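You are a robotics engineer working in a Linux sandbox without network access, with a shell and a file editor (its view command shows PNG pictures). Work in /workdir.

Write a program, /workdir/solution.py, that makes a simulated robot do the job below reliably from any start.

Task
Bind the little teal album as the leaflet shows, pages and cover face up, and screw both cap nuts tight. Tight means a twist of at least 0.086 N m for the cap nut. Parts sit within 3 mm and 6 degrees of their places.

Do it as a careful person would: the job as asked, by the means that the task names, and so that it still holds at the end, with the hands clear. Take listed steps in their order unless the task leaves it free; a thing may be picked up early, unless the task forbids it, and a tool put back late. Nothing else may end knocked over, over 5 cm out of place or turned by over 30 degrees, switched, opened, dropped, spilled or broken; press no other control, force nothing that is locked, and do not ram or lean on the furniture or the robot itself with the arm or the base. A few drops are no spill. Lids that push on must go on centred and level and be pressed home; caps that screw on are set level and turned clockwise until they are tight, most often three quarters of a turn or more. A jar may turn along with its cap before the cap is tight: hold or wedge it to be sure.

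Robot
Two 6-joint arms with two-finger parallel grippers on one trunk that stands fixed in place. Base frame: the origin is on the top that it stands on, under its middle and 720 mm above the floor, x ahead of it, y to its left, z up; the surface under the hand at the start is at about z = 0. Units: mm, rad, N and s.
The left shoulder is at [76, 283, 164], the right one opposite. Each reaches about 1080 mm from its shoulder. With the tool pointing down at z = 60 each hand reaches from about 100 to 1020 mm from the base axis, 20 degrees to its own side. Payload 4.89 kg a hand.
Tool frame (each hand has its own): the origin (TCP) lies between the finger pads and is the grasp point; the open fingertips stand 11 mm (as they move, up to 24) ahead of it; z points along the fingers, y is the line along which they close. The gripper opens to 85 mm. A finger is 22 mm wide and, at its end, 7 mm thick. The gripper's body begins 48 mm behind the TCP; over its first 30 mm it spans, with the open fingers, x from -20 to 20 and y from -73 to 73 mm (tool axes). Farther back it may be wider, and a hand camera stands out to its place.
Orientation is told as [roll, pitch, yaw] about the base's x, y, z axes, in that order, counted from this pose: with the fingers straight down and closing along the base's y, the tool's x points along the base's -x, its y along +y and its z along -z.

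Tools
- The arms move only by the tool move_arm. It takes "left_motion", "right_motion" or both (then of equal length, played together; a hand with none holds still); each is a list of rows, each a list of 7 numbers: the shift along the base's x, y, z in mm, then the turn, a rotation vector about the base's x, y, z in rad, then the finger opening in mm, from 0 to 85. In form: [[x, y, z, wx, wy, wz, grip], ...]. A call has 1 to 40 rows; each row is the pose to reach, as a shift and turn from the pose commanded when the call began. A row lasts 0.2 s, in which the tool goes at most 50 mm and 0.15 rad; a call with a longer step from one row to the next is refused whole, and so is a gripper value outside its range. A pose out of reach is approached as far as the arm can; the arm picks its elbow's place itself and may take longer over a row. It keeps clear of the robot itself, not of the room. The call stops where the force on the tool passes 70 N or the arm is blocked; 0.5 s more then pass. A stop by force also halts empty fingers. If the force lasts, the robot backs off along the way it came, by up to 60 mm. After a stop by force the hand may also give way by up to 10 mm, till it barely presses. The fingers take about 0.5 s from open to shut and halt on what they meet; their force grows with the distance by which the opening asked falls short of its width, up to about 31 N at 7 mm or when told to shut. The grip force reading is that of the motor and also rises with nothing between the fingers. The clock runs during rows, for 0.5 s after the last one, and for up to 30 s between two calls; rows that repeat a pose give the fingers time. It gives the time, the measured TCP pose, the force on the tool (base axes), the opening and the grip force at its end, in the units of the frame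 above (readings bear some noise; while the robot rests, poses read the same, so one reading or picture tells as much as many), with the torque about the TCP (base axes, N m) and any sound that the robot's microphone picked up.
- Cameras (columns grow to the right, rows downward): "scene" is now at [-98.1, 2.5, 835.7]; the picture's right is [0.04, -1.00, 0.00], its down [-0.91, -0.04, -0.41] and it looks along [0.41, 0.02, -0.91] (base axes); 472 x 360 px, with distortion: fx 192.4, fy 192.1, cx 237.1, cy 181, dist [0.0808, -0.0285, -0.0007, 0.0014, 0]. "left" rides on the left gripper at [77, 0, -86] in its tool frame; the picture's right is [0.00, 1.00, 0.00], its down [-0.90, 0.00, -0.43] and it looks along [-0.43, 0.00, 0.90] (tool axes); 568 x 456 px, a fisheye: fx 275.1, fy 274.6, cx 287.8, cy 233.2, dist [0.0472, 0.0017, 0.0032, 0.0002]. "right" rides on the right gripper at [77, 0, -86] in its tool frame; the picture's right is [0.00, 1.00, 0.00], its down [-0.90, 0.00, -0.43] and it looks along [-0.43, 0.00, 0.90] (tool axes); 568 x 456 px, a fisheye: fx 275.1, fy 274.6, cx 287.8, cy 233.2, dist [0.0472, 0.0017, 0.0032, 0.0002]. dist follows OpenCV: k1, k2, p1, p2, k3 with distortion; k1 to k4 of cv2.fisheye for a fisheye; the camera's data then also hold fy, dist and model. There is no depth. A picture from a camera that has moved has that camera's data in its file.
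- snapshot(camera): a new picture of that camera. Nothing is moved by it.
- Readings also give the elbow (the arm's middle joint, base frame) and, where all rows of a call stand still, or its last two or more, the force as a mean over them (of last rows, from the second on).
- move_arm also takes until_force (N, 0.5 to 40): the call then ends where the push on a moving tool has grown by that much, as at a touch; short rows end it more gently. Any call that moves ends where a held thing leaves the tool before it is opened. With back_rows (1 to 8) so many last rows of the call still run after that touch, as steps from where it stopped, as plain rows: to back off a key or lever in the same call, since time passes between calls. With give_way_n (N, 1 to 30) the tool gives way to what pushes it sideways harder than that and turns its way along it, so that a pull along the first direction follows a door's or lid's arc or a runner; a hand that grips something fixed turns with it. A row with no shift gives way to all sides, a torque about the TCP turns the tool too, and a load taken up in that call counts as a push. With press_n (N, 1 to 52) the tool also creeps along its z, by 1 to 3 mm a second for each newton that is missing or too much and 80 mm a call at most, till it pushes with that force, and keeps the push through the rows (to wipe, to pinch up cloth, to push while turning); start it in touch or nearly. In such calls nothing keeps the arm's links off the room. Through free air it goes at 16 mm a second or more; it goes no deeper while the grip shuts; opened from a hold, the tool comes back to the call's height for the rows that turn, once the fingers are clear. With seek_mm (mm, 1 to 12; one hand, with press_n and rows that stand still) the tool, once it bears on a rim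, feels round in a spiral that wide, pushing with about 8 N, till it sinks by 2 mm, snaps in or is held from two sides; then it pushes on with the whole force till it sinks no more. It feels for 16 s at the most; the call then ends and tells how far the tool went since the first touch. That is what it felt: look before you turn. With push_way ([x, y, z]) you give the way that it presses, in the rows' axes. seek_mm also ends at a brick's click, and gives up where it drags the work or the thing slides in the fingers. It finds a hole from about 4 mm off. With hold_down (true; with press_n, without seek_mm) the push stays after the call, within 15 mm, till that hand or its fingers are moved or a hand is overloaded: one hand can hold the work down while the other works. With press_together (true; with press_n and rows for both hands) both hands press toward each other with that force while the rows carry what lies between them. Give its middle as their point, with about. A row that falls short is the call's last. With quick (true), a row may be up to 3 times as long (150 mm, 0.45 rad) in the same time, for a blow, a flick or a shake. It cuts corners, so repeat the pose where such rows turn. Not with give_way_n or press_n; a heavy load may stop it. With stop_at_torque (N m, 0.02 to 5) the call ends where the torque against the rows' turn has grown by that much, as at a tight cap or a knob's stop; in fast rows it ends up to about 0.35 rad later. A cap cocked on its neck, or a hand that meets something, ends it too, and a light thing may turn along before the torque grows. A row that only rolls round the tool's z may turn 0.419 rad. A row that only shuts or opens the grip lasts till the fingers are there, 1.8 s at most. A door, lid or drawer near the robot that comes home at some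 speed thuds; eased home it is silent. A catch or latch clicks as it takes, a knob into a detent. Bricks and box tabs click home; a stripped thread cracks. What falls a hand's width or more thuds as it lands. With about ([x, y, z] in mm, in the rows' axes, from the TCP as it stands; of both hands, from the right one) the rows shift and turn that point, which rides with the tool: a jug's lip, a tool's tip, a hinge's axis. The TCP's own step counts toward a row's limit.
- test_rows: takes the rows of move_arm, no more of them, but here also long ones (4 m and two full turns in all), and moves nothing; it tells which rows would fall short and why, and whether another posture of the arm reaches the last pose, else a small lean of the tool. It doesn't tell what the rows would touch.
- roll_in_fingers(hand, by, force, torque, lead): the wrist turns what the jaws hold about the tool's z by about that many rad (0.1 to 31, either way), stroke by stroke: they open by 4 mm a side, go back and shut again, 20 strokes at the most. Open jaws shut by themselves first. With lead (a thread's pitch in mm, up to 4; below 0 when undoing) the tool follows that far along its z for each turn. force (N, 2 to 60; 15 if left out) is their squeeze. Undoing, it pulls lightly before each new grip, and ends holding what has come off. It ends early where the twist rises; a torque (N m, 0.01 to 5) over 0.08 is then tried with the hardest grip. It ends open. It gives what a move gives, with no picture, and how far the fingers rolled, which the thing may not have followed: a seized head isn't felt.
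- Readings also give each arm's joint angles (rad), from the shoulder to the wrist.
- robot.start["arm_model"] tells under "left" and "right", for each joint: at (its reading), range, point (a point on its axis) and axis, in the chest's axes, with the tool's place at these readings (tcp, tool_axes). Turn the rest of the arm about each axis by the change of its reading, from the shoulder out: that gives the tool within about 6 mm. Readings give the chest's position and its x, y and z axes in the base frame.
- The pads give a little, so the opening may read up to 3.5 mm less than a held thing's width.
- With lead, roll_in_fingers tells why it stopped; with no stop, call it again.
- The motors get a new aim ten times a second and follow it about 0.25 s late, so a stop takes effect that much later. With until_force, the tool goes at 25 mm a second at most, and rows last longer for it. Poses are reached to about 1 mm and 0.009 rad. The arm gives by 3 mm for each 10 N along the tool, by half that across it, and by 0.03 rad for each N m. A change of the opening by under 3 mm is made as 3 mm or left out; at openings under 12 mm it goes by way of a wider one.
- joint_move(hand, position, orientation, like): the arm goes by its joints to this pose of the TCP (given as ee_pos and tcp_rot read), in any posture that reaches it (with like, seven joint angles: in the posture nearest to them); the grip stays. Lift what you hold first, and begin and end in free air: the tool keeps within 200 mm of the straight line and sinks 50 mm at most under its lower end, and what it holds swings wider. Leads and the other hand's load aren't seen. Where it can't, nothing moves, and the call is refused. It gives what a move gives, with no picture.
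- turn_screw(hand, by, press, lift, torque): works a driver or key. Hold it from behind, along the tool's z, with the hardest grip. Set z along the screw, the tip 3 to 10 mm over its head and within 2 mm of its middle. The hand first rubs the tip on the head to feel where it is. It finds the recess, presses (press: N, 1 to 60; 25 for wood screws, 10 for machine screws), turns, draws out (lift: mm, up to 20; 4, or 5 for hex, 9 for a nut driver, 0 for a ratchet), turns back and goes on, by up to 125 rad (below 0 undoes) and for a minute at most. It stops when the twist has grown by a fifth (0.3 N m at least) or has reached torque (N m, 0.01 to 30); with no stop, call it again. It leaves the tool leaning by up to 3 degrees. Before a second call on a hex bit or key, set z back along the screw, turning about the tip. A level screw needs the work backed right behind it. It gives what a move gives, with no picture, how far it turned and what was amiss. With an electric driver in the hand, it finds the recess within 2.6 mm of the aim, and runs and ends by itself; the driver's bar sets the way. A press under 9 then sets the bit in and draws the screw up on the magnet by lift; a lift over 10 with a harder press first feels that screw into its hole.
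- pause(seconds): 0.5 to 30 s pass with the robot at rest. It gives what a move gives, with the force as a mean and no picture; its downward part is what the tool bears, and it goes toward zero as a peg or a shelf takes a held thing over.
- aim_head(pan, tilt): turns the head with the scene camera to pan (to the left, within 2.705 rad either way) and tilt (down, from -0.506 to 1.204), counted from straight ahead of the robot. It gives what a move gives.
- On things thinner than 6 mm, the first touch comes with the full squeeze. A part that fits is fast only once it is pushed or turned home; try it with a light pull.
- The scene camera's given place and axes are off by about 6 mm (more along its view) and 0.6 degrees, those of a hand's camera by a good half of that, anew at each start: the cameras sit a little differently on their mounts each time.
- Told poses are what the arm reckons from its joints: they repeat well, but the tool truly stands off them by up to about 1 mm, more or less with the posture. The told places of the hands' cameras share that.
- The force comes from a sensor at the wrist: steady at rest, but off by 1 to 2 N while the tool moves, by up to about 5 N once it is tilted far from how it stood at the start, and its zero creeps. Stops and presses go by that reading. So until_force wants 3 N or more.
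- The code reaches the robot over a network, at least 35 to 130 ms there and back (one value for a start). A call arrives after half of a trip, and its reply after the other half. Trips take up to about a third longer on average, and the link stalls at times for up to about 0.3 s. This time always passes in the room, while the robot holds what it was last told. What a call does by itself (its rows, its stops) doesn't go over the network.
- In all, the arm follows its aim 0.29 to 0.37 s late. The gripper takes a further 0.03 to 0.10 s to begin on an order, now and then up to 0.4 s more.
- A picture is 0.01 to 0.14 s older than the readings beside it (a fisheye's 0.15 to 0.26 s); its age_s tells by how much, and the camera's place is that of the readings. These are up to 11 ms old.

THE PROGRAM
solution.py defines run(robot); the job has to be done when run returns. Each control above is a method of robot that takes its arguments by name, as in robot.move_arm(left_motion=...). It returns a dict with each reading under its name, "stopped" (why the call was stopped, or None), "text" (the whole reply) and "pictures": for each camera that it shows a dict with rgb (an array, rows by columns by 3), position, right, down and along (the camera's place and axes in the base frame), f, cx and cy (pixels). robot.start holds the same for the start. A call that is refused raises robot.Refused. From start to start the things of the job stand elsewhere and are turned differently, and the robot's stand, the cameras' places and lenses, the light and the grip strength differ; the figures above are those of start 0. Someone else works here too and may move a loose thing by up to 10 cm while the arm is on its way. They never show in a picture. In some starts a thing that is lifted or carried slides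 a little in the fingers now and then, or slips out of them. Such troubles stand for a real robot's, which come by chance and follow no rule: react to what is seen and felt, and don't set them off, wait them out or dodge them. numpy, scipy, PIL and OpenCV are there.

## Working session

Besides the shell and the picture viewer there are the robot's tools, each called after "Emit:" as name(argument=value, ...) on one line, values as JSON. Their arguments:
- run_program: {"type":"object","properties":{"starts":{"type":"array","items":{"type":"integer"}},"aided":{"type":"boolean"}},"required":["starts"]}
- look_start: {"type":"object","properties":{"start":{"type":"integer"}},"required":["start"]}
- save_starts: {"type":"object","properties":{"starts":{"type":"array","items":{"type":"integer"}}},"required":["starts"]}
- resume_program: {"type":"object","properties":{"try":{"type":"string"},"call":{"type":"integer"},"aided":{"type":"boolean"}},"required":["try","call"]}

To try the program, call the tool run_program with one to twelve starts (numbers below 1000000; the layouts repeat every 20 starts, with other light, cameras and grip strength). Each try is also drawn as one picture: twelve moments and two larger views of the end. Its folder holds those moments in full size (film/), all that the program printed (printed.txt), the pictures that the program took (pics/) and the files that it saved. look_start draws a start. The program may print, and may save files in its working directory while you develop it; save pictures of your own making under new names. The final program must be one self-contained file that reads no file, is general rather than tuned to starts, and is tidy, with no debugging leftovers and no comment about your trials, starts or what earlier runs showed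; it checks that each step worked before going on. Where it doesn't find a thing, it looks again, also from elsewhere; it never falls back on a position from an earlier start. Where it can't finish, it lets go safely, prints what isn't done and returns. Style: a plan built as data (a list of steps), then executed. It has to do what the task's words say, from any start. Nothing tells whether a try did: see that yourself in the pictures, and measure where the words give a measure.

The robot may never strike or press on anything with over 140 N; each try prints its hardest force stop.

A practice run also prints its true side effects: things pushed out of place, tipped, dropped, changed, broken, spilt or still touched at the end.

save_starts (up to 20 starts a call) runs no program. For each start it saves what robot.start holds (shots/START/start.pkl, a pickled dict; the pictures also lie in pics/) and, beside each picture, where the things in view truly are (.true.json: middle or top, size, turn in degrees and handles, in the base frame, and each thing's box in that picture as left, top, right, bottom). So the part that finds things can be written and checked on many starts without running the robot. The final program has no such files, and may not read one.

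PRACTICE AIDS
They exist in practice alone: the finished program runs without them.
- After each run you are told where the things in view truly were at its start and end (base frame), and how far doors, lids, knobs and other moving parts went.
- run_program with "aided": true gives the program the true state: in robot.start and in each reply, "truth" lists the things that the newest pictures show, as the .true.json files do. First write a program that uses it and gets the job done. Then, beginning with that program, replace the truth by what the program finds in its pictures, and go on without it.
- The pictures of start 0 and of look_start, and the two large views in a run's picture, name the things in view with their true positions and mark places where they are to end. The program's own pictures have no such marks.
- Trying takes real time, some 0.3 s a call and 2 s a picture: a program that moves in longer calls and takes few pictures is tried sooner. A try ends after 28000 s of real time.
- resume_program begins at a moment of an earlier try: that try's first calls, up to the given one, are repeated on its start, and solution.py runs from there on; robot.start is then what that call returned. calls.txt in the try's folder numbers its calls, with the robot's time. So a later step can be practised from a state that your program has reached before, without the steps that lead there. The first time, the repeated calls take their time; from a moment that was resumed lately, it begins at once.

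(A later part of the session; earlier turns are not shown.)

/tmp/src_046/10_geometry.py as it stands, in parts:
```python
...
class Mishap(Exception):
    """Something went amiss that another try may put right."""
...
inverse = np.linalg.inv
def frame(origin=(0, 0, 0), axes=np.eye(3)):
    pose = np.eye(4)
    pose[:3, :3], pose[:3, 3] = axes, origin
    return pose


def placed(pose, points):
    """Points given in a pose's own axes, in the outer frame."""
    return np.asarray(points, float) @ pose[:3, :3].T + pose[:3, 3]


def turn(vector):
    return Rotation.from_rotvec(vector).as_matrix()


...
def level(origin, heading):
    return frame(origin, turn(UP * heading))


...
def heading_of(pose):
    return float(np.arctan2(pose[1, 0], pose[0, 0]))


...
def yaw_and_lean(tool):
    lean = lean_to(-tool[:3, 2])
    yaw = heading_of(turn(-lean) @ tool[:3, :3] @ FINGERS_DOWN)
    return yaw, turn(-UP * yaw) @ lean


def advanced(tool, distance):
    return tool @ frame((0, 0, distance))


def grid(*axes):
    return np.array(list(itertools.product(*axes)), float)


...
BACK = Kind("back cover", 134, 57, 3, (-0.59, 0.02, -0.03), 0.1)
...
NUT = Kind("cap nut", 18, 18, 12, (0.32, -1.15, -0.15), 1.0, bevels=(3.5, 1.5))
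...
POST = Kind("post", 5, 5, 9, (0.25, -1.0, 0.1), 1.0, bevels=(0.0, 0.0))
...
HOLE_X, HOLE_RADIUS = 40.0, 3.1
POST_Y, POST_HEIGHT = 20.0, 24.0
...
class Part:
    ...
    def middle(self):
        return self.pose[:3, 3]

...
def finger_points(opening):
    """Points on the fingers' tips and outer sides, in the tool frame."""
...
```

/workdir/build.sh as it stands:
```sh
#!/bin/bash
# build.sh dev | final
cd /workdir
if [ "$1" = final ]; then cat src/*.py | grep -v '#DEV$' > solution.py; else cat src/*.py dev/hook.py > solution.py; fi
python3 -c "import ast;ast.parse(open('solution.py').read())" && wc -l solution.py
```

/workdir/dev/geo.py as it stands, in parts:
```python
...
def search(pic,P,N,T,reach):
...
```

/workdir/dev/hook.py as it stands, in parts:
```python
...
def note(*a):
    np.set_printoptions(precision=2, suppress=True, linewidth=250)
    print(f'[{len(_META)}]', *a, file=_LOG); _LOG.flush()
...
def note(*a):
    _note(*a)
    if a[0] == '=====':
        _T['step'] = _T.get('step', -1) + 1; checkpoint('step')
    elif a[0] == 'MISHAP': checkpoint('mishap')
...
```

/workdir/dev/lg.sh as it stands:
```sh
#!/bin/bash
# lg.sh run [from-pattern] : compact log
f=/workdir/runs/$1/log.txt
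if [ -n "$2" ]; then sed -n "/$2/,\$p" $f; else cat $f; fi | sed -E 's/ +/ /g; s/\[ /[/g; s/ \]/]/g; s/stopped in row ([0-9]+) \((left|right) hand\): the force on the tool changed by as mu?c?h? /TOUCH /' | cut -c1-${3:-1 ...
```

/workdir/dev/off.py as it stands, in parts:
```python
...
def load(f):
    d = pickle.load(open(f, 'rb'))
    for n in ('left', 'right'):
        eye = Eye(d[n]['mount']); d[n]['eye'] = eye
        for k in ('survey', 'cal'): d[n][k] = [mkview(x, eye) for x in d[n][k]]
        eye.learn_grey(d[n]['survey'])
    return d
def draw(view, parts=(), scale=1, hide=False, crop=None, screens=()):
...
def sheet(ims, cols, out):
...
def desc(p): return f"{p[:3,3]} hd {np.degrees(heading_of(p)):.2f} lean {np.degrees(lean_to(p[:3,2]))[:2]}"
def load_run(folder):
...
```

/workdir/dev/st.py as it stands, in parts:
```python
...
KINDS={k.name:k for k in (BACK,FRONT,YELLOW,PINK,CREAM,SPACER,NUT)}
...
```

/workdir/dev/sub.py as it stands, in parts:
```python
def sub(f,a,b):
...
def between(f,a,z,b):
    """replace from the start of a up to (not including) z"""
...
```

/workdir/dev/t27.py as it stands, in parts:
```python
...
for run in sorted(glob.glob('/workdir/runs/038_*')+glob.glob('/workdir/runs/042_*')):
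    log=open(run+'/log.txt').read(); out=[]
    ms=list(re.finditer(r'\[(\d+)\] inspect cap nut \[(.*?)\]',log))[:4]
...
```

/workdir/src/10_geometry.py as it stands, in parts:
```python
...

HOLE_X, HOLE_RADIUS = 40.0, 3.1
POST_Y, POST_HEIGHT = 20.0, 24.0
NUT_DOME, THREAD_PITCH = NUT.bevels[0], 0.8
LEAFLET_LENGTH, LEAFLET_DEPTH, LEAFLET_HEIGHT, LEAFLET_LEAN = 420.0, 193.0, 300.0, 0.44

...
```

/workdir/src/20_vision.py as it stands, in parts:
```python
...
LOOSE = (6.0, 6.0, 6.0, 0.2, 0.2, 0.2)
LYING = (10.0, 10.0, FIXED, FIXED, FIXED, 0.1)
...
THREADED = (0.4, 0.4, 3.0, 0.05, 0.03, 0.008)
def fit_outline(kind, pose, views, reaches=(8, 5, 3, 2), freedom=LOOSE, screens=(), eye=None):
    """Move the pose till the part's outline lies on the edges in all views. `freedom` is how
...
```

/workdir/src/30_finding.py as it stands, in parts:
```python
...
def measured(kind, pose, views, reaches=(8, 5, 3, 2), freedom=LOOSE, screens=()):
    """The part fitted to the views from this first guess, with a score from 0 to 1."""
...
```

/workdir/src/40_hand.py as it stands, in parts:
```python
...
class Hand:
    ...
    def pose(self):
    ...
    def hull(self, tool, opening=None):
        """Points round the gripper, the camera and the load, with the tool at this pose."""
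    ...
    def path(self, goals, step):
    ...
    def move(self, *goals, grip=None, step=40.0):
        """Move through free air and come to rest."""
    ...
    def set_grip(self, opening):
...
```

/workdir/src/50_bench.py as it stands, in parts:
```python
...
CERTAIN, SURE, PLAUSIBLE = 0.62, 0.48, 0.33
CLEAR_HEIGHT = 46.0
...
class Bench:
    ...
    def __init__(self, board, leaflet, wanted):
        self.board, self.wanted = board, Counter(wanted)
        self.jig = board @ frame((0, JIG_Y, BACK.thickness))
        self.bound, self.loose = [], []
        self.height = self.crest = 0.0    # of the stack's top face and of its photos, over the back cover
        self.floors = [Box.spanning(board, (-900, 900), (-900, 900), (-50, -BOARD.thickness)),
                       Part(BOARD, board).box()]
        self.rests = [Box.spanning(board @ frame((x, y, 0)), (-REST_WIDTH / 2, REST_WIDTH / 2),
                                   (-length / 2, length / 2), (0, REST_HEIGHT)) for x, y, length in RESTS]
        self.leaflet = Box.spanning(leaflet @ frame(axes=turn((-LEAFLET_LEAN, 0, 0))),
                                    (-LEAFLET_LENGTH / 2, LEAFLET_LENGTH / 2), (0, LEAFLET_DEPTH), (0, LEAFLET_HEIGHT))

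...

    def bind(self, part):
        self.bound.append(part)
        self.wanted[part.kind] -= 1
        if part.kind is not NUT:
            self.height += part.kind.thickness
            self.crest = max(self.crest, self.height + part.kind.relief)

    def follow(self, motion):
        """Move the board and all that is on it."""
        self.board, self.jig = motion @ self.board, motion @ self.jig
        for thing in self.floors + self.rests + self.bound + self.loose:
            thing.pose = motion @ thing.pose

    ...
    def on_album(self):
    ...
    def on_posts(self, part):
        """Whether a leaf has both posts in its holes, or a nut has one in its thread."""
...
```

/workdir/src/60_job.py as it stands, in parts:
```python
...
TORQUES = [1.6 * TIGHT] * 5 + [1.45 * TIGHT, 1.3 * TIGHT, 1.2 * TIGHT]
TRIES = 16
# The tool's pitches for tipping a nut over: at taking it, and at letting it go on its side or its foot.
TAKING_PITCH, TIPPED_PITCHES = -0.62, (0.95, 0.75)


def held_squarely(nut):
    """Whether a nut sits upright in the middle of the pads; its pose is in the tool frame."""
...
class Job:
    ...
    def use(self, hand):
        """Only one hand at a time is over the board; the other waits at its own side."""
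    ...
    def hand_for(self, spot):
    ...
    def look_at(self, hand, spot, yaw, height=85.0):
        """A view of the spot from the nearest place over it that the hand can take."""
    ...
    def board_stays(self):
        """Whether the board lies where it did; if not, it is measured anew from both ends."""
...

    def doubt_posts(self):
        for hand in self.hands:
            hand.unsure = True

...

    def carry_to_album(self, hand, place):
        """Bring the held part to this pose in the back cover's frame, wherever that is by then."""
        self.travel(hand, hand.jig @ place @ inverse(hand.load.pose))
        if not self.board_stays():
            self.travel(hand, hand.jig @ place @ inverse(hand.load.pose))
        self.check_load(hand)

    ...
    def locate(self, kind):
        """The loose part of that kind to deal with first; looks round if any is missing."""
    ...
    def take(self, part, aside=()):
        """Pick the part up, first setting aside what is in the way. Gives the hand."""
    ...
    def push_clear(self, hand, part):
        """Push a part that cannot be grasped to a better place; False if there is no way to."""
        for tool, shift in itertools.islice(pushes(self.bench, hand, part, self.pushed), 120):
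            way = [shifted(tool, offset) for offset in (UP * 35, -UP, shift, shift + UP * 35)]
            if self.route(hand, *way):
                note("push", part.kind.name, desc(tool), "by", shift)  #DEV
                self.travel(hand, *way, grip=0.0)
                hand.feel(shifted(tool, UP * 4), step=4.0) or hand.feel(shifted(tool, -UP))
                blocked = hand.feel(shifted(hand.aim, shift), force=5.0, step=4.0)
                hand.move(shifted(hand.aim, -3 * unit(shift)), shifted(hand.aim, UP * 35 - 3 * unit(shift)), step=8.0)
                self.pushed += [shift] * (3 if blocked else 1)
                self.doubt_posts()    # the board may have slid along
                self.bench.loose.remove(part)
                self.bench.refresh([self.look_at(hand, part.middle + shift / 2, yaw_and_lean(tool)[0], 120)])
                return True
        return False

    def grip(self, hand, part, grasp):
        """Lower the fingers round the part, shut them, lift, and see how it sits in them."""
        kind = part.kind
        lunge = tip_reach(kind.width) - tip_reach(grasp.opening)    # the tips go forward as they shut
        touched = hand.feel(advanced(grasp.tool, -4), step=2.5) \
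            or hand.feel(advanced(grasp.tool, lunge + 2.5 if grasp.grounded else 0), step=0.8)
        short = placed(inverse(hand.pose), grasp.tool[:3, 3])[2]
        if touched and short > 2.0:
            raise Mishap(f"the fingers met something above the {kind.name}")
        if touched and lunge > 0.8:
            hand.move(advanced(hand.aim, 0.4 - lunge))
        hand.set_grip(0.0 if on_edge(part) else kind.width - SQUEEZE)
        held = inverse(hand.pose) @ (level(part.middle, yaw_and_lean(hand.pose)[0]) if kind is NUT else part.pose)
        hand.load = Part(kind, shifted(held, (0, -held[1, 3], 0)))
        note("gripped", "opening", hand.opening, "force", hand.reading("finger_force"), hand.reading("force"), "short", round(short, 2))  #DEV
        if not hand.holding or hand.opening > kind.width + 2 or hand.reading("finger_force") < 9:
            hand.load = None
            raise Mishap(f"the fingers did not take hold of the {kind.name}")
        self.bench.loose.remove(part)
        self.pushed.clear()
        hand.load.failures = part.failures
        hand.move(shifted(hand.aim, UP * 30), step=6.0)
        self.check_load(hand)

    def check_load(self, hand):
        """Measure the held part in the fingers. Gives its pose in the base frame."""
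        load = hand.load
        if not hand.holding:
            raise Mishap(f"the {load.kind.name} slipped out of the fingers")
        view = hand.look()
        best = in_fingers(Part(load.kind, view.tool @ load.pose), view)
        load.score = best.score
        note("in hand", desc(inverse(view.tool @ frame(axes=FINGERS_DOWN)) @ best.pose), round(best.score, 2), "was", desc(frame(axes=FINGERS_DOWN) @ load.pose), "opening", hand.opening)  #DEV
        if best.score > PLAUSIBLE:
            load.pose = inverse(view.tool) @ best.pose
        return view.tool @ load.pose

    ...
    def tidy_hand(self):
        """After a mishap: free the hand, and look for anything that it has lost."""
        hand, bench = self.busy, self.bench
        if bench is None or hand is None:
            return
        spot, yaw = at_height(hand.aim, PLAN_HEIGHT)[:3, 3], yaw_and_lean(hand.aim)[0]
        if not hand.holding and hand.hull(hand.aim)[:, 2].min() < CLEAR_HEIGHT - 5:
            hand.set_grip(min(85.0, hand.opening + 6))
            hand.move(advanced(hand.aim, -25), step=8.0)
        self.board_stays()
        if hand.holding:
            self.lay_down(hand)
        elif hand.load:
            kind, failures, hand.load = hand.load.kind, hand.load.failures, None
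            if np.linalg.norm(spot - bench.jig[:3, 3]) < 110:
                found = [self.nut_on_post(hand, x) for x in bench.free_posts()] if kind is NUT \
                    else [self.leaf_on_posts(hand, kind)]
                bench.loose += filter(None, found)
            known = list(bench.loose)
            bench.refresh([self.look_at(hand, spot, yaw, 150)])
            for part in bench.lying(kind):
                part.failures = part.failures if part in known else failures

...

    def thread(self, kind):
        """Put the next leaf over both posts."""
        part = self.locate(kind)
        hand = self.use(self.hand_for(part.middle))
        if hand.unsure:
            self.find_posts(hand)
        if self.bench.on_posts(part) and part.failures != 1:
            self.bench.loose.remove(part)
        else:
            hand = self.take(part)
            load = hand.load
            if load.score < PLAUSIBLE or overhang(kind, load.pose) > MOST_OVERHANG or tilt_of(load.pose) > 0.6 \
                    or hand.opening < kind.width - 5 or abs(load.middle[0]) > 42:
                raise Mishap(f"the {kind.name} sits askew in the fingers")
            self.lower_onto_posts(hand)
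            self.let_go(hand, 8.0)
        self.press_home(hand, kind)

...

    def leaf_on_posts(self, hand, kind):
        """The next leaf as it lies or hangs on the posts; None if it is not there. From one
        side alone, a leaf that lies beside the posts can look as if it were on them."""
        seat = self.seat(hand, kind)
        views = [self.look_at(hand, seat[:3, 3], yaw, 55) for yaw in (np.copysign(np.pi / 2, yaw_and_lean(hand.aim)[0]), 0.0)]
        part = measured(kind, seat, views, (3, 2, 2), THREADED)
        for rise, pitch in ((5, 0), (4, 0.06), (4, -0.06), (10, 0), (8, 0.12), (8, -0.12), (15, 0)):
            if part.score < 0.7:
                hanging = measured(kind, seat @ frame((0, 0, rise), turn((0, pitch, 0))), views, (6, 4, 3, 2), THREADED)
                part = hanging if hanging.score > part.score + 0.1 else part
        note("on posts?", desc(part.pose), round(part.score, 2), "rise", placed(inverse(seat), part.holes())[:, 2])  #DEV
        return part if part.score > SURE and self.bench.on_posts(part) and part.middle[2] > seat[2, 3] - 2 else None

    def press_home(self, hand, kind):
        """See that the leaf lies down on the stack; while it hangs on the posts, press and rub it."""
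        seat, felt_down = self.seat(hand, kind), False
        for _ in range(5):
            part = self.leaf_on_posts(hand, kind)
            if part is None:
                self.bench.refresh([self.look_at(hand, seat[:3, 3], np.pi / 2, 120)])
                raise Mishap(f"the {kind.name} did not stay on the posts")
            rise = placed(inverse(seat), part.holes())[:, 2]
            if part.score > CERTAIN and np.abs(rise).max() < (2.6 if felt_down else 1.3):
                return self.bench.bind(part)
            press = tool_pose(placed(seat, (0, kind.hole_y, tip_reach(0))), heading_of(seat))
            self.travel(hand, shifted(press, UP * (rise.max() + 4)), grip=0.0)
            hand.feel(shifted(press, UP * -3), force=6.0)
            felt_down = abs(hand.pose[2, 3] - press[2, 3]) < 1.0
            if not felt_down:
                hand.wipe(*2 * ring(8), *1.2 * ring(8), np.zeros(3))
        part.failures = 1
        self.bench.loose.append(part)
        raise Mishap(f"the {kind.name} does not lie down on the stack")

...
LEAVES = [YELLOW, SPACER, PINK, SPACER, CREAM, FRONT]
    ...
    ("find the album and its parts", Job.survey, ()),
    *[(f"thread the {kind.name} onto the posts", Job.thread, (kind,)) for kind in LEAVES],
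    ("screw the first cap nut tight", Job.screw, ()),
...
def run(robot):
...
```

```bash
cd /workdir && dev/lg.sh 048_start28 "MISS onehole cream" 200 | head -50; echo ------; dev/lg.sh 048_start29 "MISS beside spacer" 170 | grep -v "line up\|in hand\|feel\|lowered\|board watch\|<cp" | head -70
```

```text
[156] MISS onehole cream page [-3.52 -5.87 0.] hd -8.77 lean [0. 0.]
[157] board watch ['right'] [-1.48 0.34 -0.] hd 0.02 lean [0. 0.] 0.85 0.93 [0.81 1. nan 1.]
[158] in hand [0.02 -0.05 -15.2] hd -0.19 lean [-0.3 0.1] 0.97 was [-0. -0.06 -15.19] hd -0.23 lean [-0.3 0.] opening 55.5
[159] in hand [-0.03 -0.06 -15.15] hd -0.23 lean [-0.3 0.1] 0.95 was [0.02 -0.05 -15.2] hd -0.19 lean [-0.3 0.1] opening 55.5
[159] line up [0.1 0.56 -0.15 0.07 0.56 -0.53] nudge [0. 0. 0.]
[160] in hand [-0.04 -0.08 -15.14] hd -0.25 lean [-0.3 0.1] 0.96 was [-0.03 -0.06 -15.15] hd -0.23 lean [-0.3 0.1] opening 55.5
[160] line up [-0.21 -0.29 -0.5 -0.19 -0.3 -0.15] nudge [0.05 0.34 0.]
[160] feel None [294.96 -59.91 40.9] hd 81.68 lean [0.1 -0.3] [1.4, -0.5, -0.3]
[162] on posts? [300.47 -63.18 19.51] hd -89.88 lean [1.3 -1.7] 0.26 rise [0.2 -1.61]
[162] TRUE cream page [([294.0, -60.0, 20.0], -98.0, 0)] seat [300.45 -63.48 20.8] reject
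[163] found cream page [294.93 -59.95 20.8] hd -98.57 lean [0.6 -1.3] 0.98
[163] MISHAP the cream page did not stay on the posts
 <cp 19 t=936.5>
[164] board watch ['right'] [-1.54 0.31 -0.] hd 0.03 lean [0. 0.] 0.85 0.98 [0.95 1. nan 1.]
[165] inspect cream page [294.85 -59.87 20.89] hd -98.50 lean [-0.7 -0.1] 0.97 
[165] grasp [292.39 -75.78 42.23] hd 81.58 lean [19.7 -3.2] open 64.0 grounded False cost 2.58
[166] last look [294.77 -59.6 21.31] hd -98.53 lean [-0.7 -1.2] 0.96
[166] feel None [291.66 -77.21 46.1] hd 82.14 lean [19.7 -3.5] [2.0, -1.8, -1.2]
[166] feel None [292.26 -75.51 42.3] hd 82.14 lean [19.7 -3.5] [1.7, -1.3, -1.1]
[166] gripped opening 57.2 force 2.1 [0.3, 14.0, 19.5] short -0.22
[166] MISHAP the fingers did not take hold of the cream page
 <cp 20 t=956.6>
[167] board watch ['right'] [-1.22 0.4 -0.] hd 0.00 lean [0. 0.] 0.85 0.93 [0.81 1. nan 1.]
[167] MISHAP the left hand was stopped: fell short
 <cp 21 t=966.3>
[168] board watch ['right'] [-1.24 0.46 -0.] hd -0.01 lean [0. 0.] 0.85 0.93 [0.86 0.96 nan 1.]
[169] gone cream page [294.8 -59.75 21.18] hd -98.50 lean [-0.6 -0.7] 0.07
[169] found cream page [280.95 -138.03 26.08] hd -112.56 lean [14.1 -5.9] 0.5
[169] MISHAP the cream page is no longer where it was
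 <cp 22 t=969.0>
[170] board watch ['right'] [-1.28 0.37 -0.] hd 0.02 lean [0. 0.] 0.85 0.97 [0.95 0.96 nan 1.]
[171] inspect cream page [279.91 -138.44 25.67] hd -112.37 lean [14.3 -8.4] 0.77 
[171] grasp [277.7 -142.2 40.34] hd -112.37 lean [14.3 -8.4] open 64.0 grounded False cost 0.03
[172] last look [280.02 -138.05 25.32] hd -112.35 lean [15.2 -6.6] 0.82
[172] feel TOUCH [277.51 -143.67 47.9] hd -112.73 lean [15.1 -7.] [-0.1, 1.3, 0.8]
[172] MISHAP the fingers met something above the cream page
 <cp 23 t=984.6>
[173] board watch ['left'] [-0.7 0.06 0.] hd -0.02 lean [0. -0.] 0.88 1.0 [1. 1. 1. nan]
[174] inspect cream page [280.07 -138.2 25.59] hd -112.34 lean [14.6 -8.3] 0.76 
[174] grasp [278.51 -140.15 45.02] hd -112.67 lean [6.1 -4.7] open 64.0 grounded True cost 1.58
[175] last look [279.83 -138.18 25.32] hd -112.71 lean [15. -7.3] 0.8
[175] feel None [279.41 -140.47 49.2] hd -112.39 lean [6.3 -3.] [0.2, 0.6, 0.8]
[175] feel None [279.71 -139.47 40.9] hd -112.39 lean [6.3 -3.] [0.2, 1.1, 1.0]
[175] gripped opening 55.5 force 24.4 [0.2, 1.6, 0.5] short -4.14
[176] in hand [-1.04 -0.03 -14.77] hd 179.87 lean [-0.2 -9.4] 0.92 was [-0.58 0. -15.15] hd 179.86 lean [-0. -9.2] opening 55.5
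[177] board watch ['left'] [-0.54 0.06 0.] hd -0.03 lean [0. -0.] 0.88 0.98 [0.94 1. 1. nan]
[178] in hand [-1.17 -0.07 -14.75] hd 179.83 lean [-0.2 -9.5] 0.88 was [-1.04 -0.03 -14.77] hd 179.87 lean [-0.2 -9.4] opening 55.5
[179] in hand [-1.08 -0.06 -14.71] hd 179.84 lean [-0.3 -9.7] 0.84 was [-1.17 -0.07 -14.75] hd 179.83 lean [-0.2 -9.5] opening 55.5
[179] line up [0.2 -0.26 -1.23 0.45 -0.26 -0.57] nudge [0. 0. 0.]
[180] in hand [-1.18 -0.05 -14.62] hd 179.81 lean [-0.4 -10.] 0.92 was [-1.08 -0.06 -14.71] hd 179.84 lean [-0.3 -9.7] opening 55.5
------
[45] MISS beside spacer strip [-1.46 -13.69 0.] hd 0.00 lean [0. 0.]
[51] on posts? [321.46 34.07 11.84] hd -90.20 lean [0.1 1.2] 0.02 rise [-2.22 -2.31]
[51] TRUE spacer strip [([305.0, 36.0, 15.0], -90.0, 22)] seat [320.78 34.45 14.1] reject
[52] found spacer strip [307.02 35.87 14.85] hd 89.85 lean [1.2 21.7] 0.92
[52] MISHAP the spacer strip did not stay on the posts
[55] posts left [-0.05 2.5 -0.] [0.33 0.16 -0.] [0.4, 0.0]
[56] shifted spacer strip [307.02 35.87 14.85] hd 89.85 lean [1.2 21.7] to [306.72 36.18 17.05] hd 90.19 lean [-0.4 18.2] 0.77
[57] inspect spacer strip [306.72 36.12 16.95] hd 90.02 lean [-0.1 24.9] 0.88 
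[57] push spacer strip [306.75 -52.24 40.76] hd 90.02 lean [20.1 0.] by [-0.01 28. -0.]
[58] found spacer strip [310.26 45.79 16.46] hd 87.16 lean [-0.2 3.5] 0.91
[58] MISHAP the spacer strip had to be pushed clear first
[61] posts left [-0.43 -0.42 -0.] [4.68 -1.64 -0.] [0.56, 0.48]
[63] inspect spacer strip [310.33 45.84 17.06] hd 87.01 lean [-0. 3.7] 0.94 
[63] grasp [310.51 42. 39.89] hd 86.83 lean [9. 0.6] open 22.0 grounded True cost 1.34
[64] last look [310.37 45.83 16.46] hd 87.10 lean [-0.5 7.3] 0.89
[64] gripped opening 14.0 force 17.1 [-1.0, 0.2, 1.7] short -1.01
[91] MISHAP the spacer strip does not go over the posts
[92] lay down spacer strip [370.38 14.94 9.1] hd -90.04 lean [0. 0.] on edge False
[94] posts left [-3.87 2.57 0.] [1.13 0.29 0.] [0.43, 0.35]
[96] inspect spacer strip [371.35 14.93 9.1] hd -90.38 lean [-0. -0.] 1.0 
[96] grasp [371.32 11.05 31.65] hd 89.62 lean [9.2 -0.1] open 22.0 grounded True cost 0.75
[97] last look [371.34 15.1 9.84] hd -90.41 lean [0.4 -0.2] 1.0
[97] gripped opening 14.0 force 18.9 [0.6, 0.4, 1.0] short -0.3
[120] MISHAP the spacer strip does not go over the posts
[121] lay down spacer strip [370.38 14.94 9.1] hd -90.04 lean [0. 0.] on edge False
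[123] posts left [0.58 2.56 -0.] [1.5 0.08 0.] [0.32, 0.4]
[125] inspect spacer strip [369.8 17.28 9.1] hd -90.08 lean [0. 0.] 1.0 
[125] grasp [369.79 13.4 31.65] hd 89.92 lean [9.2 -0.] open 22.0 grounded True cost 0.75
[126] last look [369.86 17.44 9.89] hd -89.93 lean [0.5 -0.1] 1.0
[126] gripped opening 14.0 force 20.0 [0.0, 0.3, 1.5] short -0.22
[151] MISHAP the spacer strip does not go over the posts
[152] lay down spacer strip [370.39 34.94 9.1] hd -90.04 lean [0. 0.] on edge False
[154] posts left [-4.04 1.52 -0.] [1.47 -1.08 0.] [0.38, 0.31]
[156] inspect spacer strip [369.86 35.16 9.1] hd -89.84 lean [-0. 0.] 1.0 
[156] grasp [369.88 31.28 31.65] hd 90.16 lean [9.2 0.] open 22.0 grounded True cost 0.75
[157] last look [370.1 35.08 9.65] hd -89.83 lean [0.5 -0.4] 1.0
[157] gripped opening 14.0 force 18.1 [0.4, 0.4, 1.1] short -0.02
[176] MISHAP the spacer strip does not go over the posts
[177] lay down spacer strip [370.39 34.94 9.1] hd -90.04 lean [0. 0.] on edge False
[179] posts left [-3.61 0.23 0.] [1.36 0.04 -0.] [0.38, 0.4]
[181] inspect spacer strip [370.98 35.4 9.1] hd -90.09 lean [0. 0.] 1.0 
[181] grasp [370.97 31.52 31.65] hd 89.91 lean [9.2 -0.] open 22.0 grounded True cost 0.75
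[182] last look [371.03 35.07 9.87] hd -90.04 lean [0.5 -0.4] 1.0
[182] gripped opening 14.0 force 21.1 [0.9, 0.1, 1.2] short -0.16
[207] MISHAP the spacer strip does not go over the posts
[208] lay down spacer strip [370.39 34.94 9.1] hd -90.04 lean [0. 0.] on edge False
[210] posts left [-3.57 -1.77 -0.] [1.27 0.19 0.] [0.44, 0.38]
[212] inspect spacer strip [370.47 35.41 9.1] hd -89.90 lean [-0. 0.] 1.0 
[212] grasp [370.48 31.53 31.65] hd 90.10 lean [9.2 0.] open 22.0 grounded True cost 0.75
[213] last look [370.64 35.54 9.38] hd -89.91 lean [-0. -0.1] 1.0
[213] gripped opening 14.0 force 19.6 [1.1, 0.1, 0.2] short -0.2
[244] MISHAP the spacer strip does not go over the posts
[245] lay down spacer strip [370.39 34.94 9.1] hd -90.04 lean [0. 0.] on edge False
[245] MISHAP the left hand was stopped: stopped in row 5 (left hand): the held thing left the tool; the commanded pose is now the measured one
[248] on posts? [321.96 33.44 11.81] hd -88.70 lean [0.7 -0.2] 0.02 rise [-1.83 -2.74]
[248] TRUE spacer strip [([363.0, 35.0, 8.0], 90.0, 0)] seat [322.91 33.42 14.1] reject
[249] found spacer strip [363.61 34.92 9.75] hd 90.30 lean [0.5 0.3] 1.0
[251] posts right [0.5 2.7 0.] [-3.86 -2.43 -0.] [0.42, 0.44]
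[253] inspect spacer strip [266.24 -99.89 9.1] hd 146.22 lean [0. 0.] 0.99 
[253] grasp [276.11 -106.5 31.65] hd 146.22 lean [5.1 7.6] open 22.0 grounded True cost 0.86
[254] last look [266.22 -100. 9.21] hd 146.24 lean [0.8 -0.3] 0.99
[254] gripped opening 14.0 force 18.8 [-0.3, 0.9, 0.0] short -0.21
[266] on posts? [320.49 34.21 14.35] hd -90.58 lean [-0.4 1.] 0.73 rise [0.04 0.64]
[266] TRUE spacer strip [([320.0, 34.0, 13.0], -90.0, 0), ([363.0, 35.0, 8.0], 90.0, 0)] seat [320.35 34.99 14.] ACCEPT
[266] ===== thread the pink page onto the posts
[268] posts left [0.58 0.14 -0.] [1.26 -2.73 0.] [0.58, 0.35]
[269] inspect pink page [229.64 198.9 8.1] hd 106.87 lean [-0. -0.] 1.0 
[269] grasp [230.59 195.77 27.41] hd 106.87 lean [8.8 2.7] open 64.0 grounded True cost 1.58
[270] last look [229.5 199.16 8.1] hd 106.96 lean [-0.7 0.1] 1.0
[270] gripped opening 55.6 force 20.0 [0.2, 1.0, 3.6] short -2.11
```

```bash
cd /workdir && ls runs/048_start28; awk '$0 ~ /./' runs/048_start28/calls.txt | head -3; grep -n "95[0-9]\.\|96[0-9]\." runs/048_start28/calls.txt | cut -c1-260 | head -30
```

```text
calls.txt
cases.pkl
film
film.png
log.txt
meta.pkl
pics
printed.txt
solution.py
states.pkl
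1 2.5 s move_arm
2 2.5 s snapshot
3 5.6 s move_arm
604:604 952.6 s move_arm
605:605 954.3 s move_arm
606:606 956.6 s move_arm
607:607 960.1 s move_arm
608:608 962.0 s move_arm
609:609 962.1 s snapshot
610:610 962.9 s test_rows
611:611 966.3 s move_arm
612:612 966.4 s snapshot
613:613 967.3 s test_rows
614:614 969.0 s move_arm
615:615 969.0 s snapshot
616:616 969.8 s snapshot
```

```bash
cd /workdir && cat runs/048_start28/printed.txt | tail -12; ls runs/048_start28/pics | sed -n '172,184p'; cat > /tmp/pv2.py <<'EOF'
import sys; sys.path.insert(0,'/workdir/dev')
from off import *
V,_=load_run('/workdir/runs/048_start28')
sheet([draw(V[k]) for k in (164,165,167,168)],2,'/workdir/m.png')
for k in (164,165,166,167,168): print(k,V[k].hand,desc(V[k].tool),V[k].opening)
EOF
python3 /tmp/pv2.py
```

```text
Setback: the cream page does not go over the posts
Setback: there is no room to grasp the cream page
Setback: the cream page is no longer where it was
Setback: the cream page had to be pushed clear first
Setback: the fingers did not take hold of the cream page
Setback: the cream page had to be pushed clear first
Setback: no cream page is to be seen
Setback: no cream page is to be seen
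Setback: no cream page is to be seen
Setback: no cream page is to be seen
Setback: no cream page is to be seen
Stopped: no cream page is to be seen. Not done: thread the cream page onto the posts; thread the front cover onto the posts
1165_right.png
1169_left.json
1169_left.png
1172_left.json
1172_left.png
1175_left.json
1175_left.png
1176_right.json
1176_right.png
118_right.json
118_right.png
126_left.json
126_left.png
164 left [295.26 -59.92 106.15] hd 81.12 lean [-86.44 157.84] 85.2
165 left [290.77 -84.82  69.01] hd 81.44 lean [-157.85   26.31] 64.5
166 right [ 399.45 -399.69  330.2 ] hd 179.77 lean [-167.05  -66.77] 84.8
167 right [ 399.62 -399.57  329.97] hd 179.78 lean [-156.83  -88.11] 84.8
168 left [294.61 -59.82 105.92] hd 81.35 lean [-157.85   86.23] 85.2
```

View /workdir/m.png

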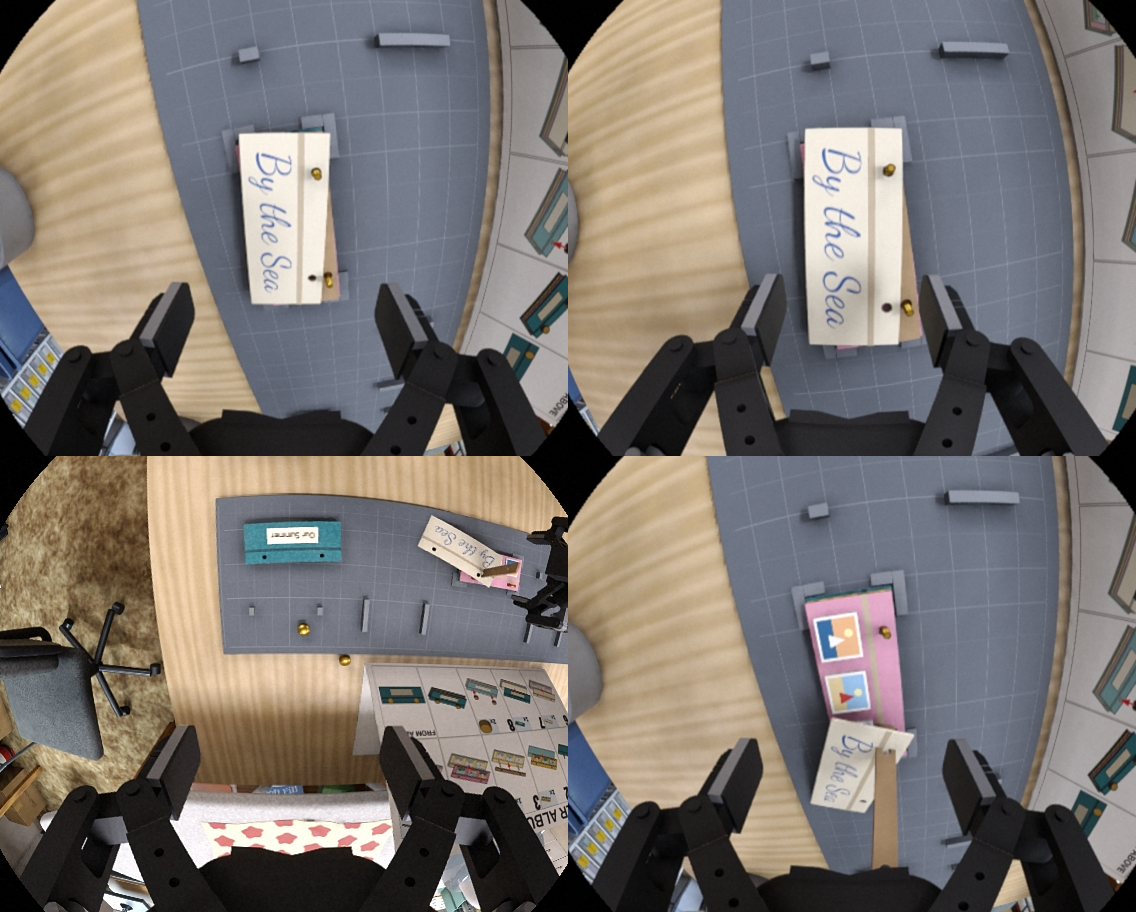

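```bash
cd /workdir && grep -H "board watch" runs/0[34]*/log.txt | sed -E 's/ +/ /g; s/\[ /[/g' | python3 -c "
import sys,re
n=0
for l in sys.stdin:
    m=re.search(r'\] \[([-\d. ]+)\] hd ([-\d.]+)',l)
    v=[float(x) for x in m[1].split()]; n+=1
    if abs(v[0])>4 or abs(v[1])>4: print(l[:150].strip())
print(n)" | awk -F: '{c[$1]++; if(c[$1]<2) print}' | head -20; grep -H "\] posts" runs/04[0-8]*/log.txt | sed -E 's/ +/ /g; s/\[ /[/g; s/runs\///; s/\/log.txt//' | awk -F: '{c[$1]++; if(c[$1]<4) print}' | head -50
```

```text
runs/037_start42/log.txt:[26] board watch ['right'] [-24.92 -1.76 0. ] hd 0.11 lean [0. -0.] 0.93 0.95 [0.84 1. nan 1. ]
runs/037_start44/log.txt:[26] board watch ['left'] [-25.3 -0.96 -0. ] hd 0.21 lean [-0. -0.] 0.94 0.87 [0.76 0.88 1. nan]
runs/037_start50/log.txt:[32] board watch ['left'] [-26.98 -1.06 -0. ] hd 0.21 lean [-0. -0.] 0.94 0.94 [0.94 0.91 1. nan]
runs/037_start53/log.txt:[31] board watch ['right'] [26.25 -0.37 -0. ] hd -0.27 lean [0. -0.] 0.92 0.97 [0.9 1. nan 1. ]
runs/037_start55/log.txt:[26] board watch ['right'] [-25.95 -1.04 -0. ] hd 0.16 lean [-0. -0.] 0.95 0.96 [0.89 1. nan 1. ]
runs/037_start56/log.txt:[40] board watch ['left'] [-26.58 -1.52 -0. ] hd 0.08 lean [0. -0.] 0.87 0.87 [1. 0.88 0.71 nan]
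runs/043_start84/log.txt:[111] board watch ['right'] [4.29 0.29 0. ] hd 0.13 lean [0. 0.] 0.93 0.97 [0.9 1. nan 1. ]
runs/048_start26/log.txt:[66] board watch ['left'] [4.36 -0.7 -0. ] hd 0.13 lean [-0. -0.] 0.94 0.94 [1. 0.91 0.93 nan]
1337
042_start70:[18] posts right [-0.2 0.71 -0. ] [-0.11 -0.6 -0. ] [0.76, 0.61]
042_start70:[23] posts right [-0.04 0.69 -0. ] [-0.12 -0.43 -0. ] [0.76, 0.65]
042_start70:[107] posts right [-0.02 1.6 -0. ] [0.73 -0.3 -0. ] [0.63, 0.6]
042_start73:[18] posts right [-0.06 0.28 -0. ] [0.08 -0.28 -0. ] [0.93, 0.74]
042_start73:[110] posts right [-0.16 0.53 -0. ] [0.09 -0.99 -0. ] [0.62, 0.61]
042_start74:[18] posts right [0.39 0.38 -0. ] [0.26 -0.4 -0. ] [0.86, 0.76]
042_start74:[96] posts right [-0.1 0.88 -0. ] [-0.27 -0.75 -0. ] [0.68, 0.63]
042_start75:[18] posts right [0.13 0.47 -0. ] [-0.04 -0.56 0. ] [0.83, 0.76]
042_start75:[23] posts right [-0.03 0.59 -0. ] [0.21 -0.2 -0. ] [0.79, 0.79]
042_start75:[29] posts right [0.08 0.61 -0. ] [-0.09 -0.52 0. ] [0.8, 0.77]
042_start76:[18] posts right [0.15 0.24 -0. ] [0.43 0.01 -0. ] [0.75, 0.93]
042_start76:[101] posts right [0.1 0.87 0. ] [0.51 -0.28 -0. ] [0.64, 0.58]
042_start77:[18] posts right [-0.18 0.72 -0. ] [0.2 -0.64 -0. ] [0.71, 0.75]
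042_start77:[94] posts right [-0.2 1.05 -0. ] [0.07 -1.21 0. ] [0.67, 0.56]
042_start78:[18] posts right [0.07 0.2 -0. ] [0.19 -0.21 -0. ] [0.9, 0.87]
042_start78:[100] posts right [0.1 0.86 0. ] [0.12 -1.02 0. ] [0.63, 0.64]
042_start79:[18] posts right [-0.19 0.39 -0. ] [-0.16 -0.12 -0. ] [0.81, 0.88]
043_start79:[18] posts right [-0.02 0.69 -0. ] [-0.22 -0.31 -0. ] [0.79, 0.71]
043_start79:[111] posts right [0.08 1.34 0. ] [-0.01 0.24 -0. ] [0.67, 0.7]
043_start81:[18] posts right [0.57 0.55 -0. ] [-0.03 -0.26 0. ] [0.71, 0.75]
043_start81:[112] posts right [0.36 0.57 0. ] [0.06 -0.95 0. ] [0.54, 0.55]
043_start82:[18] posts right [-0.21 0.68 -0. ] [0.01 -0.66 -0. ] [0.69, 0.81]
043_start82:[99] posts right [-0.29 0.47 -0. ] [0.38 -0.87 -0. ] [0.55, 0.68]
043_start83:[18] posts right [0.22 0.66 -0. ] [0.03 0.07 -0. ] [0.8, 0.86]
043_start83:[96] posts right [0.32 0.79 -0. ] [0.21 -1.07 0. ] [0.64, 0.6]
043_start84:[18] posts right [0.08 0.89 -0. ] [0.06 -0.22 -0. ] [0.67, 0.64]
043_start84:[115] posts left [-0.2 0.93 -0. ] [-0.4 -0.44 -0. ] [0.67, 0.65]
043_start84:[143] posts left [0.21 0.46 -0. ] [0.48 -1.2 0. ] [0.61, 0.67]
043_start85:[18] posts right [0.06 0.56 -0. ] [-0.2 -0.56 -0. ] [0.79, 0.64]
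043_start85:[113] posts right [0.05 0.95 -0. ] [0.29 -1.1 0. ] [0.67, 0.65]
043_start86:[18] posts right [0.01 0.79 -0. ] [0.14 -0.15 -0. ] [0.77, 0.76]
043_start86:[108] posts right [0.25 0.39 -0. ] [0.43 -1.02 -0. ] [0.57, 0.68]
043_start87:[18] posts right [0.26 0.77 -0. ] [-0.1 -0.26 -0. ] [0.71, 0.69]
043_start87:[101] posts right [-0.12 1.19 0. ] [0.05 -1.06 -0. ] [0.62, 0.55]
048_start23:[61] posts right [4.52 5.57 0. ] [0.24 2.37 0. ] [0.51, 0.0]
048_start23:[68] posts right [3.69 3.53 -0. ] [3.99 -1.8 0. ] [0.44, 0.52]
048_start23:[89] posts left [0.15 0.71 -0. ] [0.03 0.47 -0. ] [0.74, 0.76]
048_start24:[54] posts right [0.18 0.77 -0. ] [-0.45 0.53 -0. ] [0.68, 0.0]
048_start24:[66] posts left [-0.31 0.1 -0. ] [-0.36 0.08 -0. ] [0.74, 0.74]
048_start24:[78] posts right [0.02 0.22 -0. ] [-0.4 -1.7 0. ] [0.82, 0.58]
048_start26:[31] posts right [-1.62 -3.62 -0. ] [-0.39 -1.19 -0. ] [0.0, 0.37]
048_start26:[37] posts right [0. 0. 0.] [0. 0. 0.] [0.0, 0.0]
048_start26:[44] posts right [0. 0. 0.] [0. 0. 0.] [0.0, 0.0]
048_start27:[55] posts right [3.32 1.51 -0. ] [0.21 0.59 -0. ] [0.38, 0.0]
048_start27:[67] posts left [-0.87 0.59 -0. ] [-0.19 0.14 -0. ] [0.64, 0.75]
048_start27:[79] posts right [-0.76 0.43 -0. ] [-0.3 0.04 -0. ] [0.7, 0.71]
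048_start28:[28] posts right [-0.2 0.53 -0. ] [-0.2 -0.83 0. ] [0.8, 0.68]
048_start28:[51] posts left [4.96 1.79 0. ] [4.76 -1.61 0. ] [0.49, 0.46]
048_start28:[64] posts left [-0.37 0.22 0. ] [-0.48 -0.82 0. ] [0.63, 0.65]
048_start29:[35] posts right [-4.21 -3.98 -0. ] [0.24 -2.87 -0. ] [0.38, 0.25]
```

```bash
cd /workdir && cp -r src /tmp/src_048 && cat > /tmp/ed.py <<'EOF'
import sys; sys.path.insert(0,'/workdir/dev')
from sub import *
sub('g','POST_Y, POST_HEIGHT = 20.0, 24.0\n','POST_Y, POST_HEIGHT = 20.0, 24.0\nPOST_TIPS = grid((-HOLE_X, HOLE_X), [POST_Y], [POST_HEIGHT])\n')
sub('b',"        self.height = self.crest = 0.0    # of the stack's top face and of its photos, over the back cover\n",'')
between('b','    def bind(self, part):','    def follow(','''    def layers(self):
        """The back cover and the leaves bound on it, with their poses in the back cover's frame."""
        layers = [Part(BACK, frame())]
        for kind in (part.kind for part in self.bound if part.kind is not NUT):
            layers.append(Part(kind, frame((0, POST_Y - kind.hole_y, layers[-1].middle[2] + kind.thickness))))
        return layers

    @property
    def height(self):
        """How far the stack's top face lies over the back cover."""
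        return self.layers()[-1].middle[2]

    @property
    def crest(self):
        """The same, with the photos that stand out on it."""
        return self.height + self.layers()[-1].kind.relief

    def depth_in_stack(self, points):
        x, y, z = placed(inverse(self.jig), points).T
        within = (np.abs(x) < BACK.length / 2 + 1) & (np.abs(y) < BACK.width / 2 + 1)
        return (self.height - z[within]).max(initial=0.0)

    def bind(self, part):
        self.bound.append(part)
        self.wanted[part.kind] -= 1

    def unbind(self):
        self.wanted[self.bound.pop().kind] += 1

''')
between('j','    def doubt_posts(self):','    def carry_to_album(','''    def doubt_album(self):
        for hand in self.hands:
            hand.unsure = True

    def check_album(self, hand):
        """Measure the album anew from both ends, unless it is covered: by its top leaf, and within
        the play of that leaf's holes by the posts. A leaf that has come off is wanted again."""
        tips, layers = placed(hand.jig, POST_TIPS), self.bench.layers()[:-3:-1]
        views = [self.look_at(hand, tips.mean(0), heading_of(hand.jig) + turned, 45) for turned in (0, np.pi)]
        top, *under = (measured(part.kind, hand.jig @ part.pose, views, (14, 9, 6, 4, 3, 2), LYING) for part in layers)
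        note("album", hand.name, top.kind.name, desc(top.pose), [round(part.score, 2) for part in (top, *under)])  #DEV
        if top.score < PLAUSIBLE and any(part.score > 0.75 for part in under):
            self.bench.unbind()
            raise Mishap(f"the {top.kind.name} has come off the posts")
        if top.score > CERTAIN:
            holes = placed(top.pose @ inverse(layers[0].pose), POST_TIPS)
            fits = [fit_outline(POST, frame(hole), views, (5, 3, 2, 2), LYING) for hole in holes]
            note("posts", (holes - tips)[:, :2].ravel(), np.array([fit.pose[:2, 3] for fit in fits]).ravel() - tips[:, :2].ravel(), [round(fit.support, 2) for fit in fits])  #DEV
            if min(fit.support for fit in fits) > 0.55:
                tips = [fit.pose[:3, 3] for fit in fits]
            first, second = holes + np.clip(tips - holes, -HOLE_PLAY, HOLE_PLAY)
            spine = level((first + second) / 2, np.arctan2(*(second - first)[1::-1]))
            hand.jig, hand.unsure = spine @ frame((0, -POST_Y, -POST_HEIGHT)), False

''')
sub('g','HOLE_X, HOLE_RADIUS = 40.0, 3.1','HOLE_X, HOLE_RADIUS, HOLE_PLAY = 40.0, 3.1, 0.6')
sub('j','self.doubt_posts()    # the board','self.doubt_album()    # the board')
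sub('j','        self.doubt_posts()\n        raise','        self.doubt_album()\n        raise')
between('j','        if touched and lunge > 0.8:','        hand.set_grip(0.0 if on_edge','''        back = lunge - 0.4 if touched and lunge > 0.8 else 0.0
        sunk = self.bench.depth_in_stack(placed(advanced(hand.pose, -back), finger_points(kind.width)))
        note("sunk", round(sunk, 2)) if sunk else None  #DEV
        back += sunk if sunk > 1.0 else 0.0    # or the fingers would take hold of the album as well
        if back:
            hand.move(advanced(hand.aim, -back))
''')
between('j','        if not hand.holding and hand.hull(hand.aim)','        self.board_stays()','''        at_album = np.linalg.norm(spot - bench.jig[:3, 3]) < 110
        if not hand.holding and hand.hull(hand.aim)[:, 2].min() < CLEAR_HEIGHT - 5:
            if at_album and not hand.load:
                self.doubt_album()
            hand.set_grip(min(85.0, hand.opening + 10))
            hand.move(advanced(hand.aim, -25), step=8.0)
''')
sub('j','            if np.linalg.norm(spot - bench.jig[:3, 3]) < 110:\n','            if at_album:\n')
between('j','    def thread(self, kind):','            load = hand.load\n            if load.score','''    def stack(self, leaves):
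        """Thread the last of these leaves, and before it any other that has come off again."""
        for kind in leaves[len(self.bench.bound):]:
            self.thread(kind)

    def thread(self, kind):
        """Put the next leaf over both posts."""
        part = self.locate(kind)
        hand = self.use(self.hand_for(part.middle))
        if hand.unsure:
            self.check_album(hand)
        if self.bench.on_posts(part) and part.failures != 1:
            self.bench.loose.remove(part)
        else:
            hides_album = hand.unsure and part in self.bench.on_album()
            hand = self.take(part)
            if hides_album:
                raise Mishap(f"the {kind.name} had to be taken off the album first")
''')
between('j','    def leaf_on_posts(','    def press_home(','''    def leaf_on_posts(self, hand, kind):
        """The next leaf as it lies or hangs on the posts; None if it is not there. One that lies
        against the posts can look much the same, so that is tried as well."""
        seat, along = self.seat(hand, kind), np.copysign(np.pi / 2, yaw_and_lean(hand.aim)[0])
        views = [self.look_at(hand, seat[:3, 3], yaw, 55) for yaw in (along, 0.0)]
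        part = measured(kind, seat, views, (3, 2, 2), THREADED)
        for offset, freedom in ASTRAY:
            if part.score < 0.75:
                other = measured(kind, seat @ offset, views, (6, 4, 3, 2), freedom)
                part = other if other.score > part.score + 0.1 else part
        note("on posts?", desc(part.pose), round(part.score, 2), "rise", placed(inverse(seat), part.holes())[:, 2])  #DEV
        return part if part.score > SURE and self.bench.on_posts(part) and part.middle[2] > seat[2, 3] - 2 else None

''')
sub('j','''TRIES = 16
''','''TRIES = 16
# Where a leaf may have got to, from its seat: against the posts, on one of them, or hanging on both.
ASTRAY = [(level((0, y, 0), heading), LOOSE) for y, heading in ((-11, 0), (-6, 0.15), (-6, -0.15))] + [
    (frame((0, 0, rise), turn((0, pitch, 0))), THREADED)
    for rise, pitch in ((5, 0), (4, 0.06), (4, -0.06), (10, 0), (8, 0.12), (8, -0.12), (15, 0))]
''')
sub('j','''    *[(f"thread the {kind.name} onto the posts", Job.thread, (kind,)) for kind in LEAVES],''','''    *[(f"thread the {kind.name} onto the posts", Job.stack, (LEAVES[:count],)) for count, kind in enumerate(LEAVES, 1)],''')
EOF
python3 /tmp/ed.py && ./build.sh dev && grep -n "doubt_posts\|find_posts" -r src dev/*.py; cat > dev/rival.py <<'EOF'
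from st import *
import multiprocessing as mp
def job(run):
    V,_=load_run(f'/workdir/runs/{run}')
    out=[]
    for c in pickle.load(open(f'/workdir/runs/{run}/cases.pkl','rb')):
        kind=KINDS[c['kind']]; seat=c['seat']; views=V[c['n']-2:c['n']]
        part = measured(kind, seat, views, (3, 2, 2), THREADED)
        for offset, freedom in ASTRAY:
            if part.score < 0.75:
                other = measured(kind, seat @ offset, views, (6, 4, 3, 2), freedom)
                part = other if other.score > part.score + 0.1 else part
        jig=seat@frame((0,kind.hole_y-POST_Y,-c['height']-kind.thickness))
        x,y,z=placed(inverse(jig),part.holes()).T
        t=c['near'][0] if c['near'] else None
        d=None if t is None else (np.array(t['centre'])-seat[:3,3]).round(0)
        out.append(f"{run[4:]} {c['n']:3d} {kind.name[:6]} true {d} yaw {t and round((t['yaw']-np.degrees(heading_of(seat))+45)%90-45)} tilt {t and t['tilt']} | {part.score:.2f} rise {part.middle[2]-seat[2,3]:.1f} off {np.hypot(np.abs(x)-HOLE_X,y-POST_Y).max():.1f}")
    return out
runs=[r.split('/')[-1] for r in sorted(glob.glob('/workdir/runs/048_*')) if r[-2:] not in ('26','32')]
with mp.Pool(5) as P:
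    for o in P.map(job,runs): print('\n'.join(o))
EOF
python3 dev/rival.py | sed -E 's/ +/ /g' | grep -v "true \[ *-\?[012]\. -\?[012]\. -\?[012]\.\] .*| 0.[789]"
```

```text
2009 solution.py
dev/drop.py:28:        hand = self.use(self.hand_for(self.locate(kind).middle)); jig = hand.jig; self.find_posts(hand); hand.jig = jig
Still running in the background as job /tmp/bash_jobs.1000/0f1ade9d1365 (pid 10550).
```

```bash
ps aux --sort=-%cpu | head -8 | cut -c1-150; cat /tmp/bash_jobs.1000/0f1ade9d1365/stderr | head; nproc; free -m
```

```text
USER       PID %CPU %MEM    VSZ   RSS TTY      STAT START   TIME COMMAND
root        51  0.9  0.0      0     0 ?        S    Dec25   8:34 [kswapd0]
root         1  0.5  0.3  67812 15204 ?        S<Ll Dec25   4:31 /process_api --firecracker-init --addr 0.0.0.0:2024 --max-ws-buffer-size 32768 --bloc
2
               total        used        free      shared  buff/cache   available
Mem:            3984         369        3687          13         101        3614
Swap:              0           0           0
```

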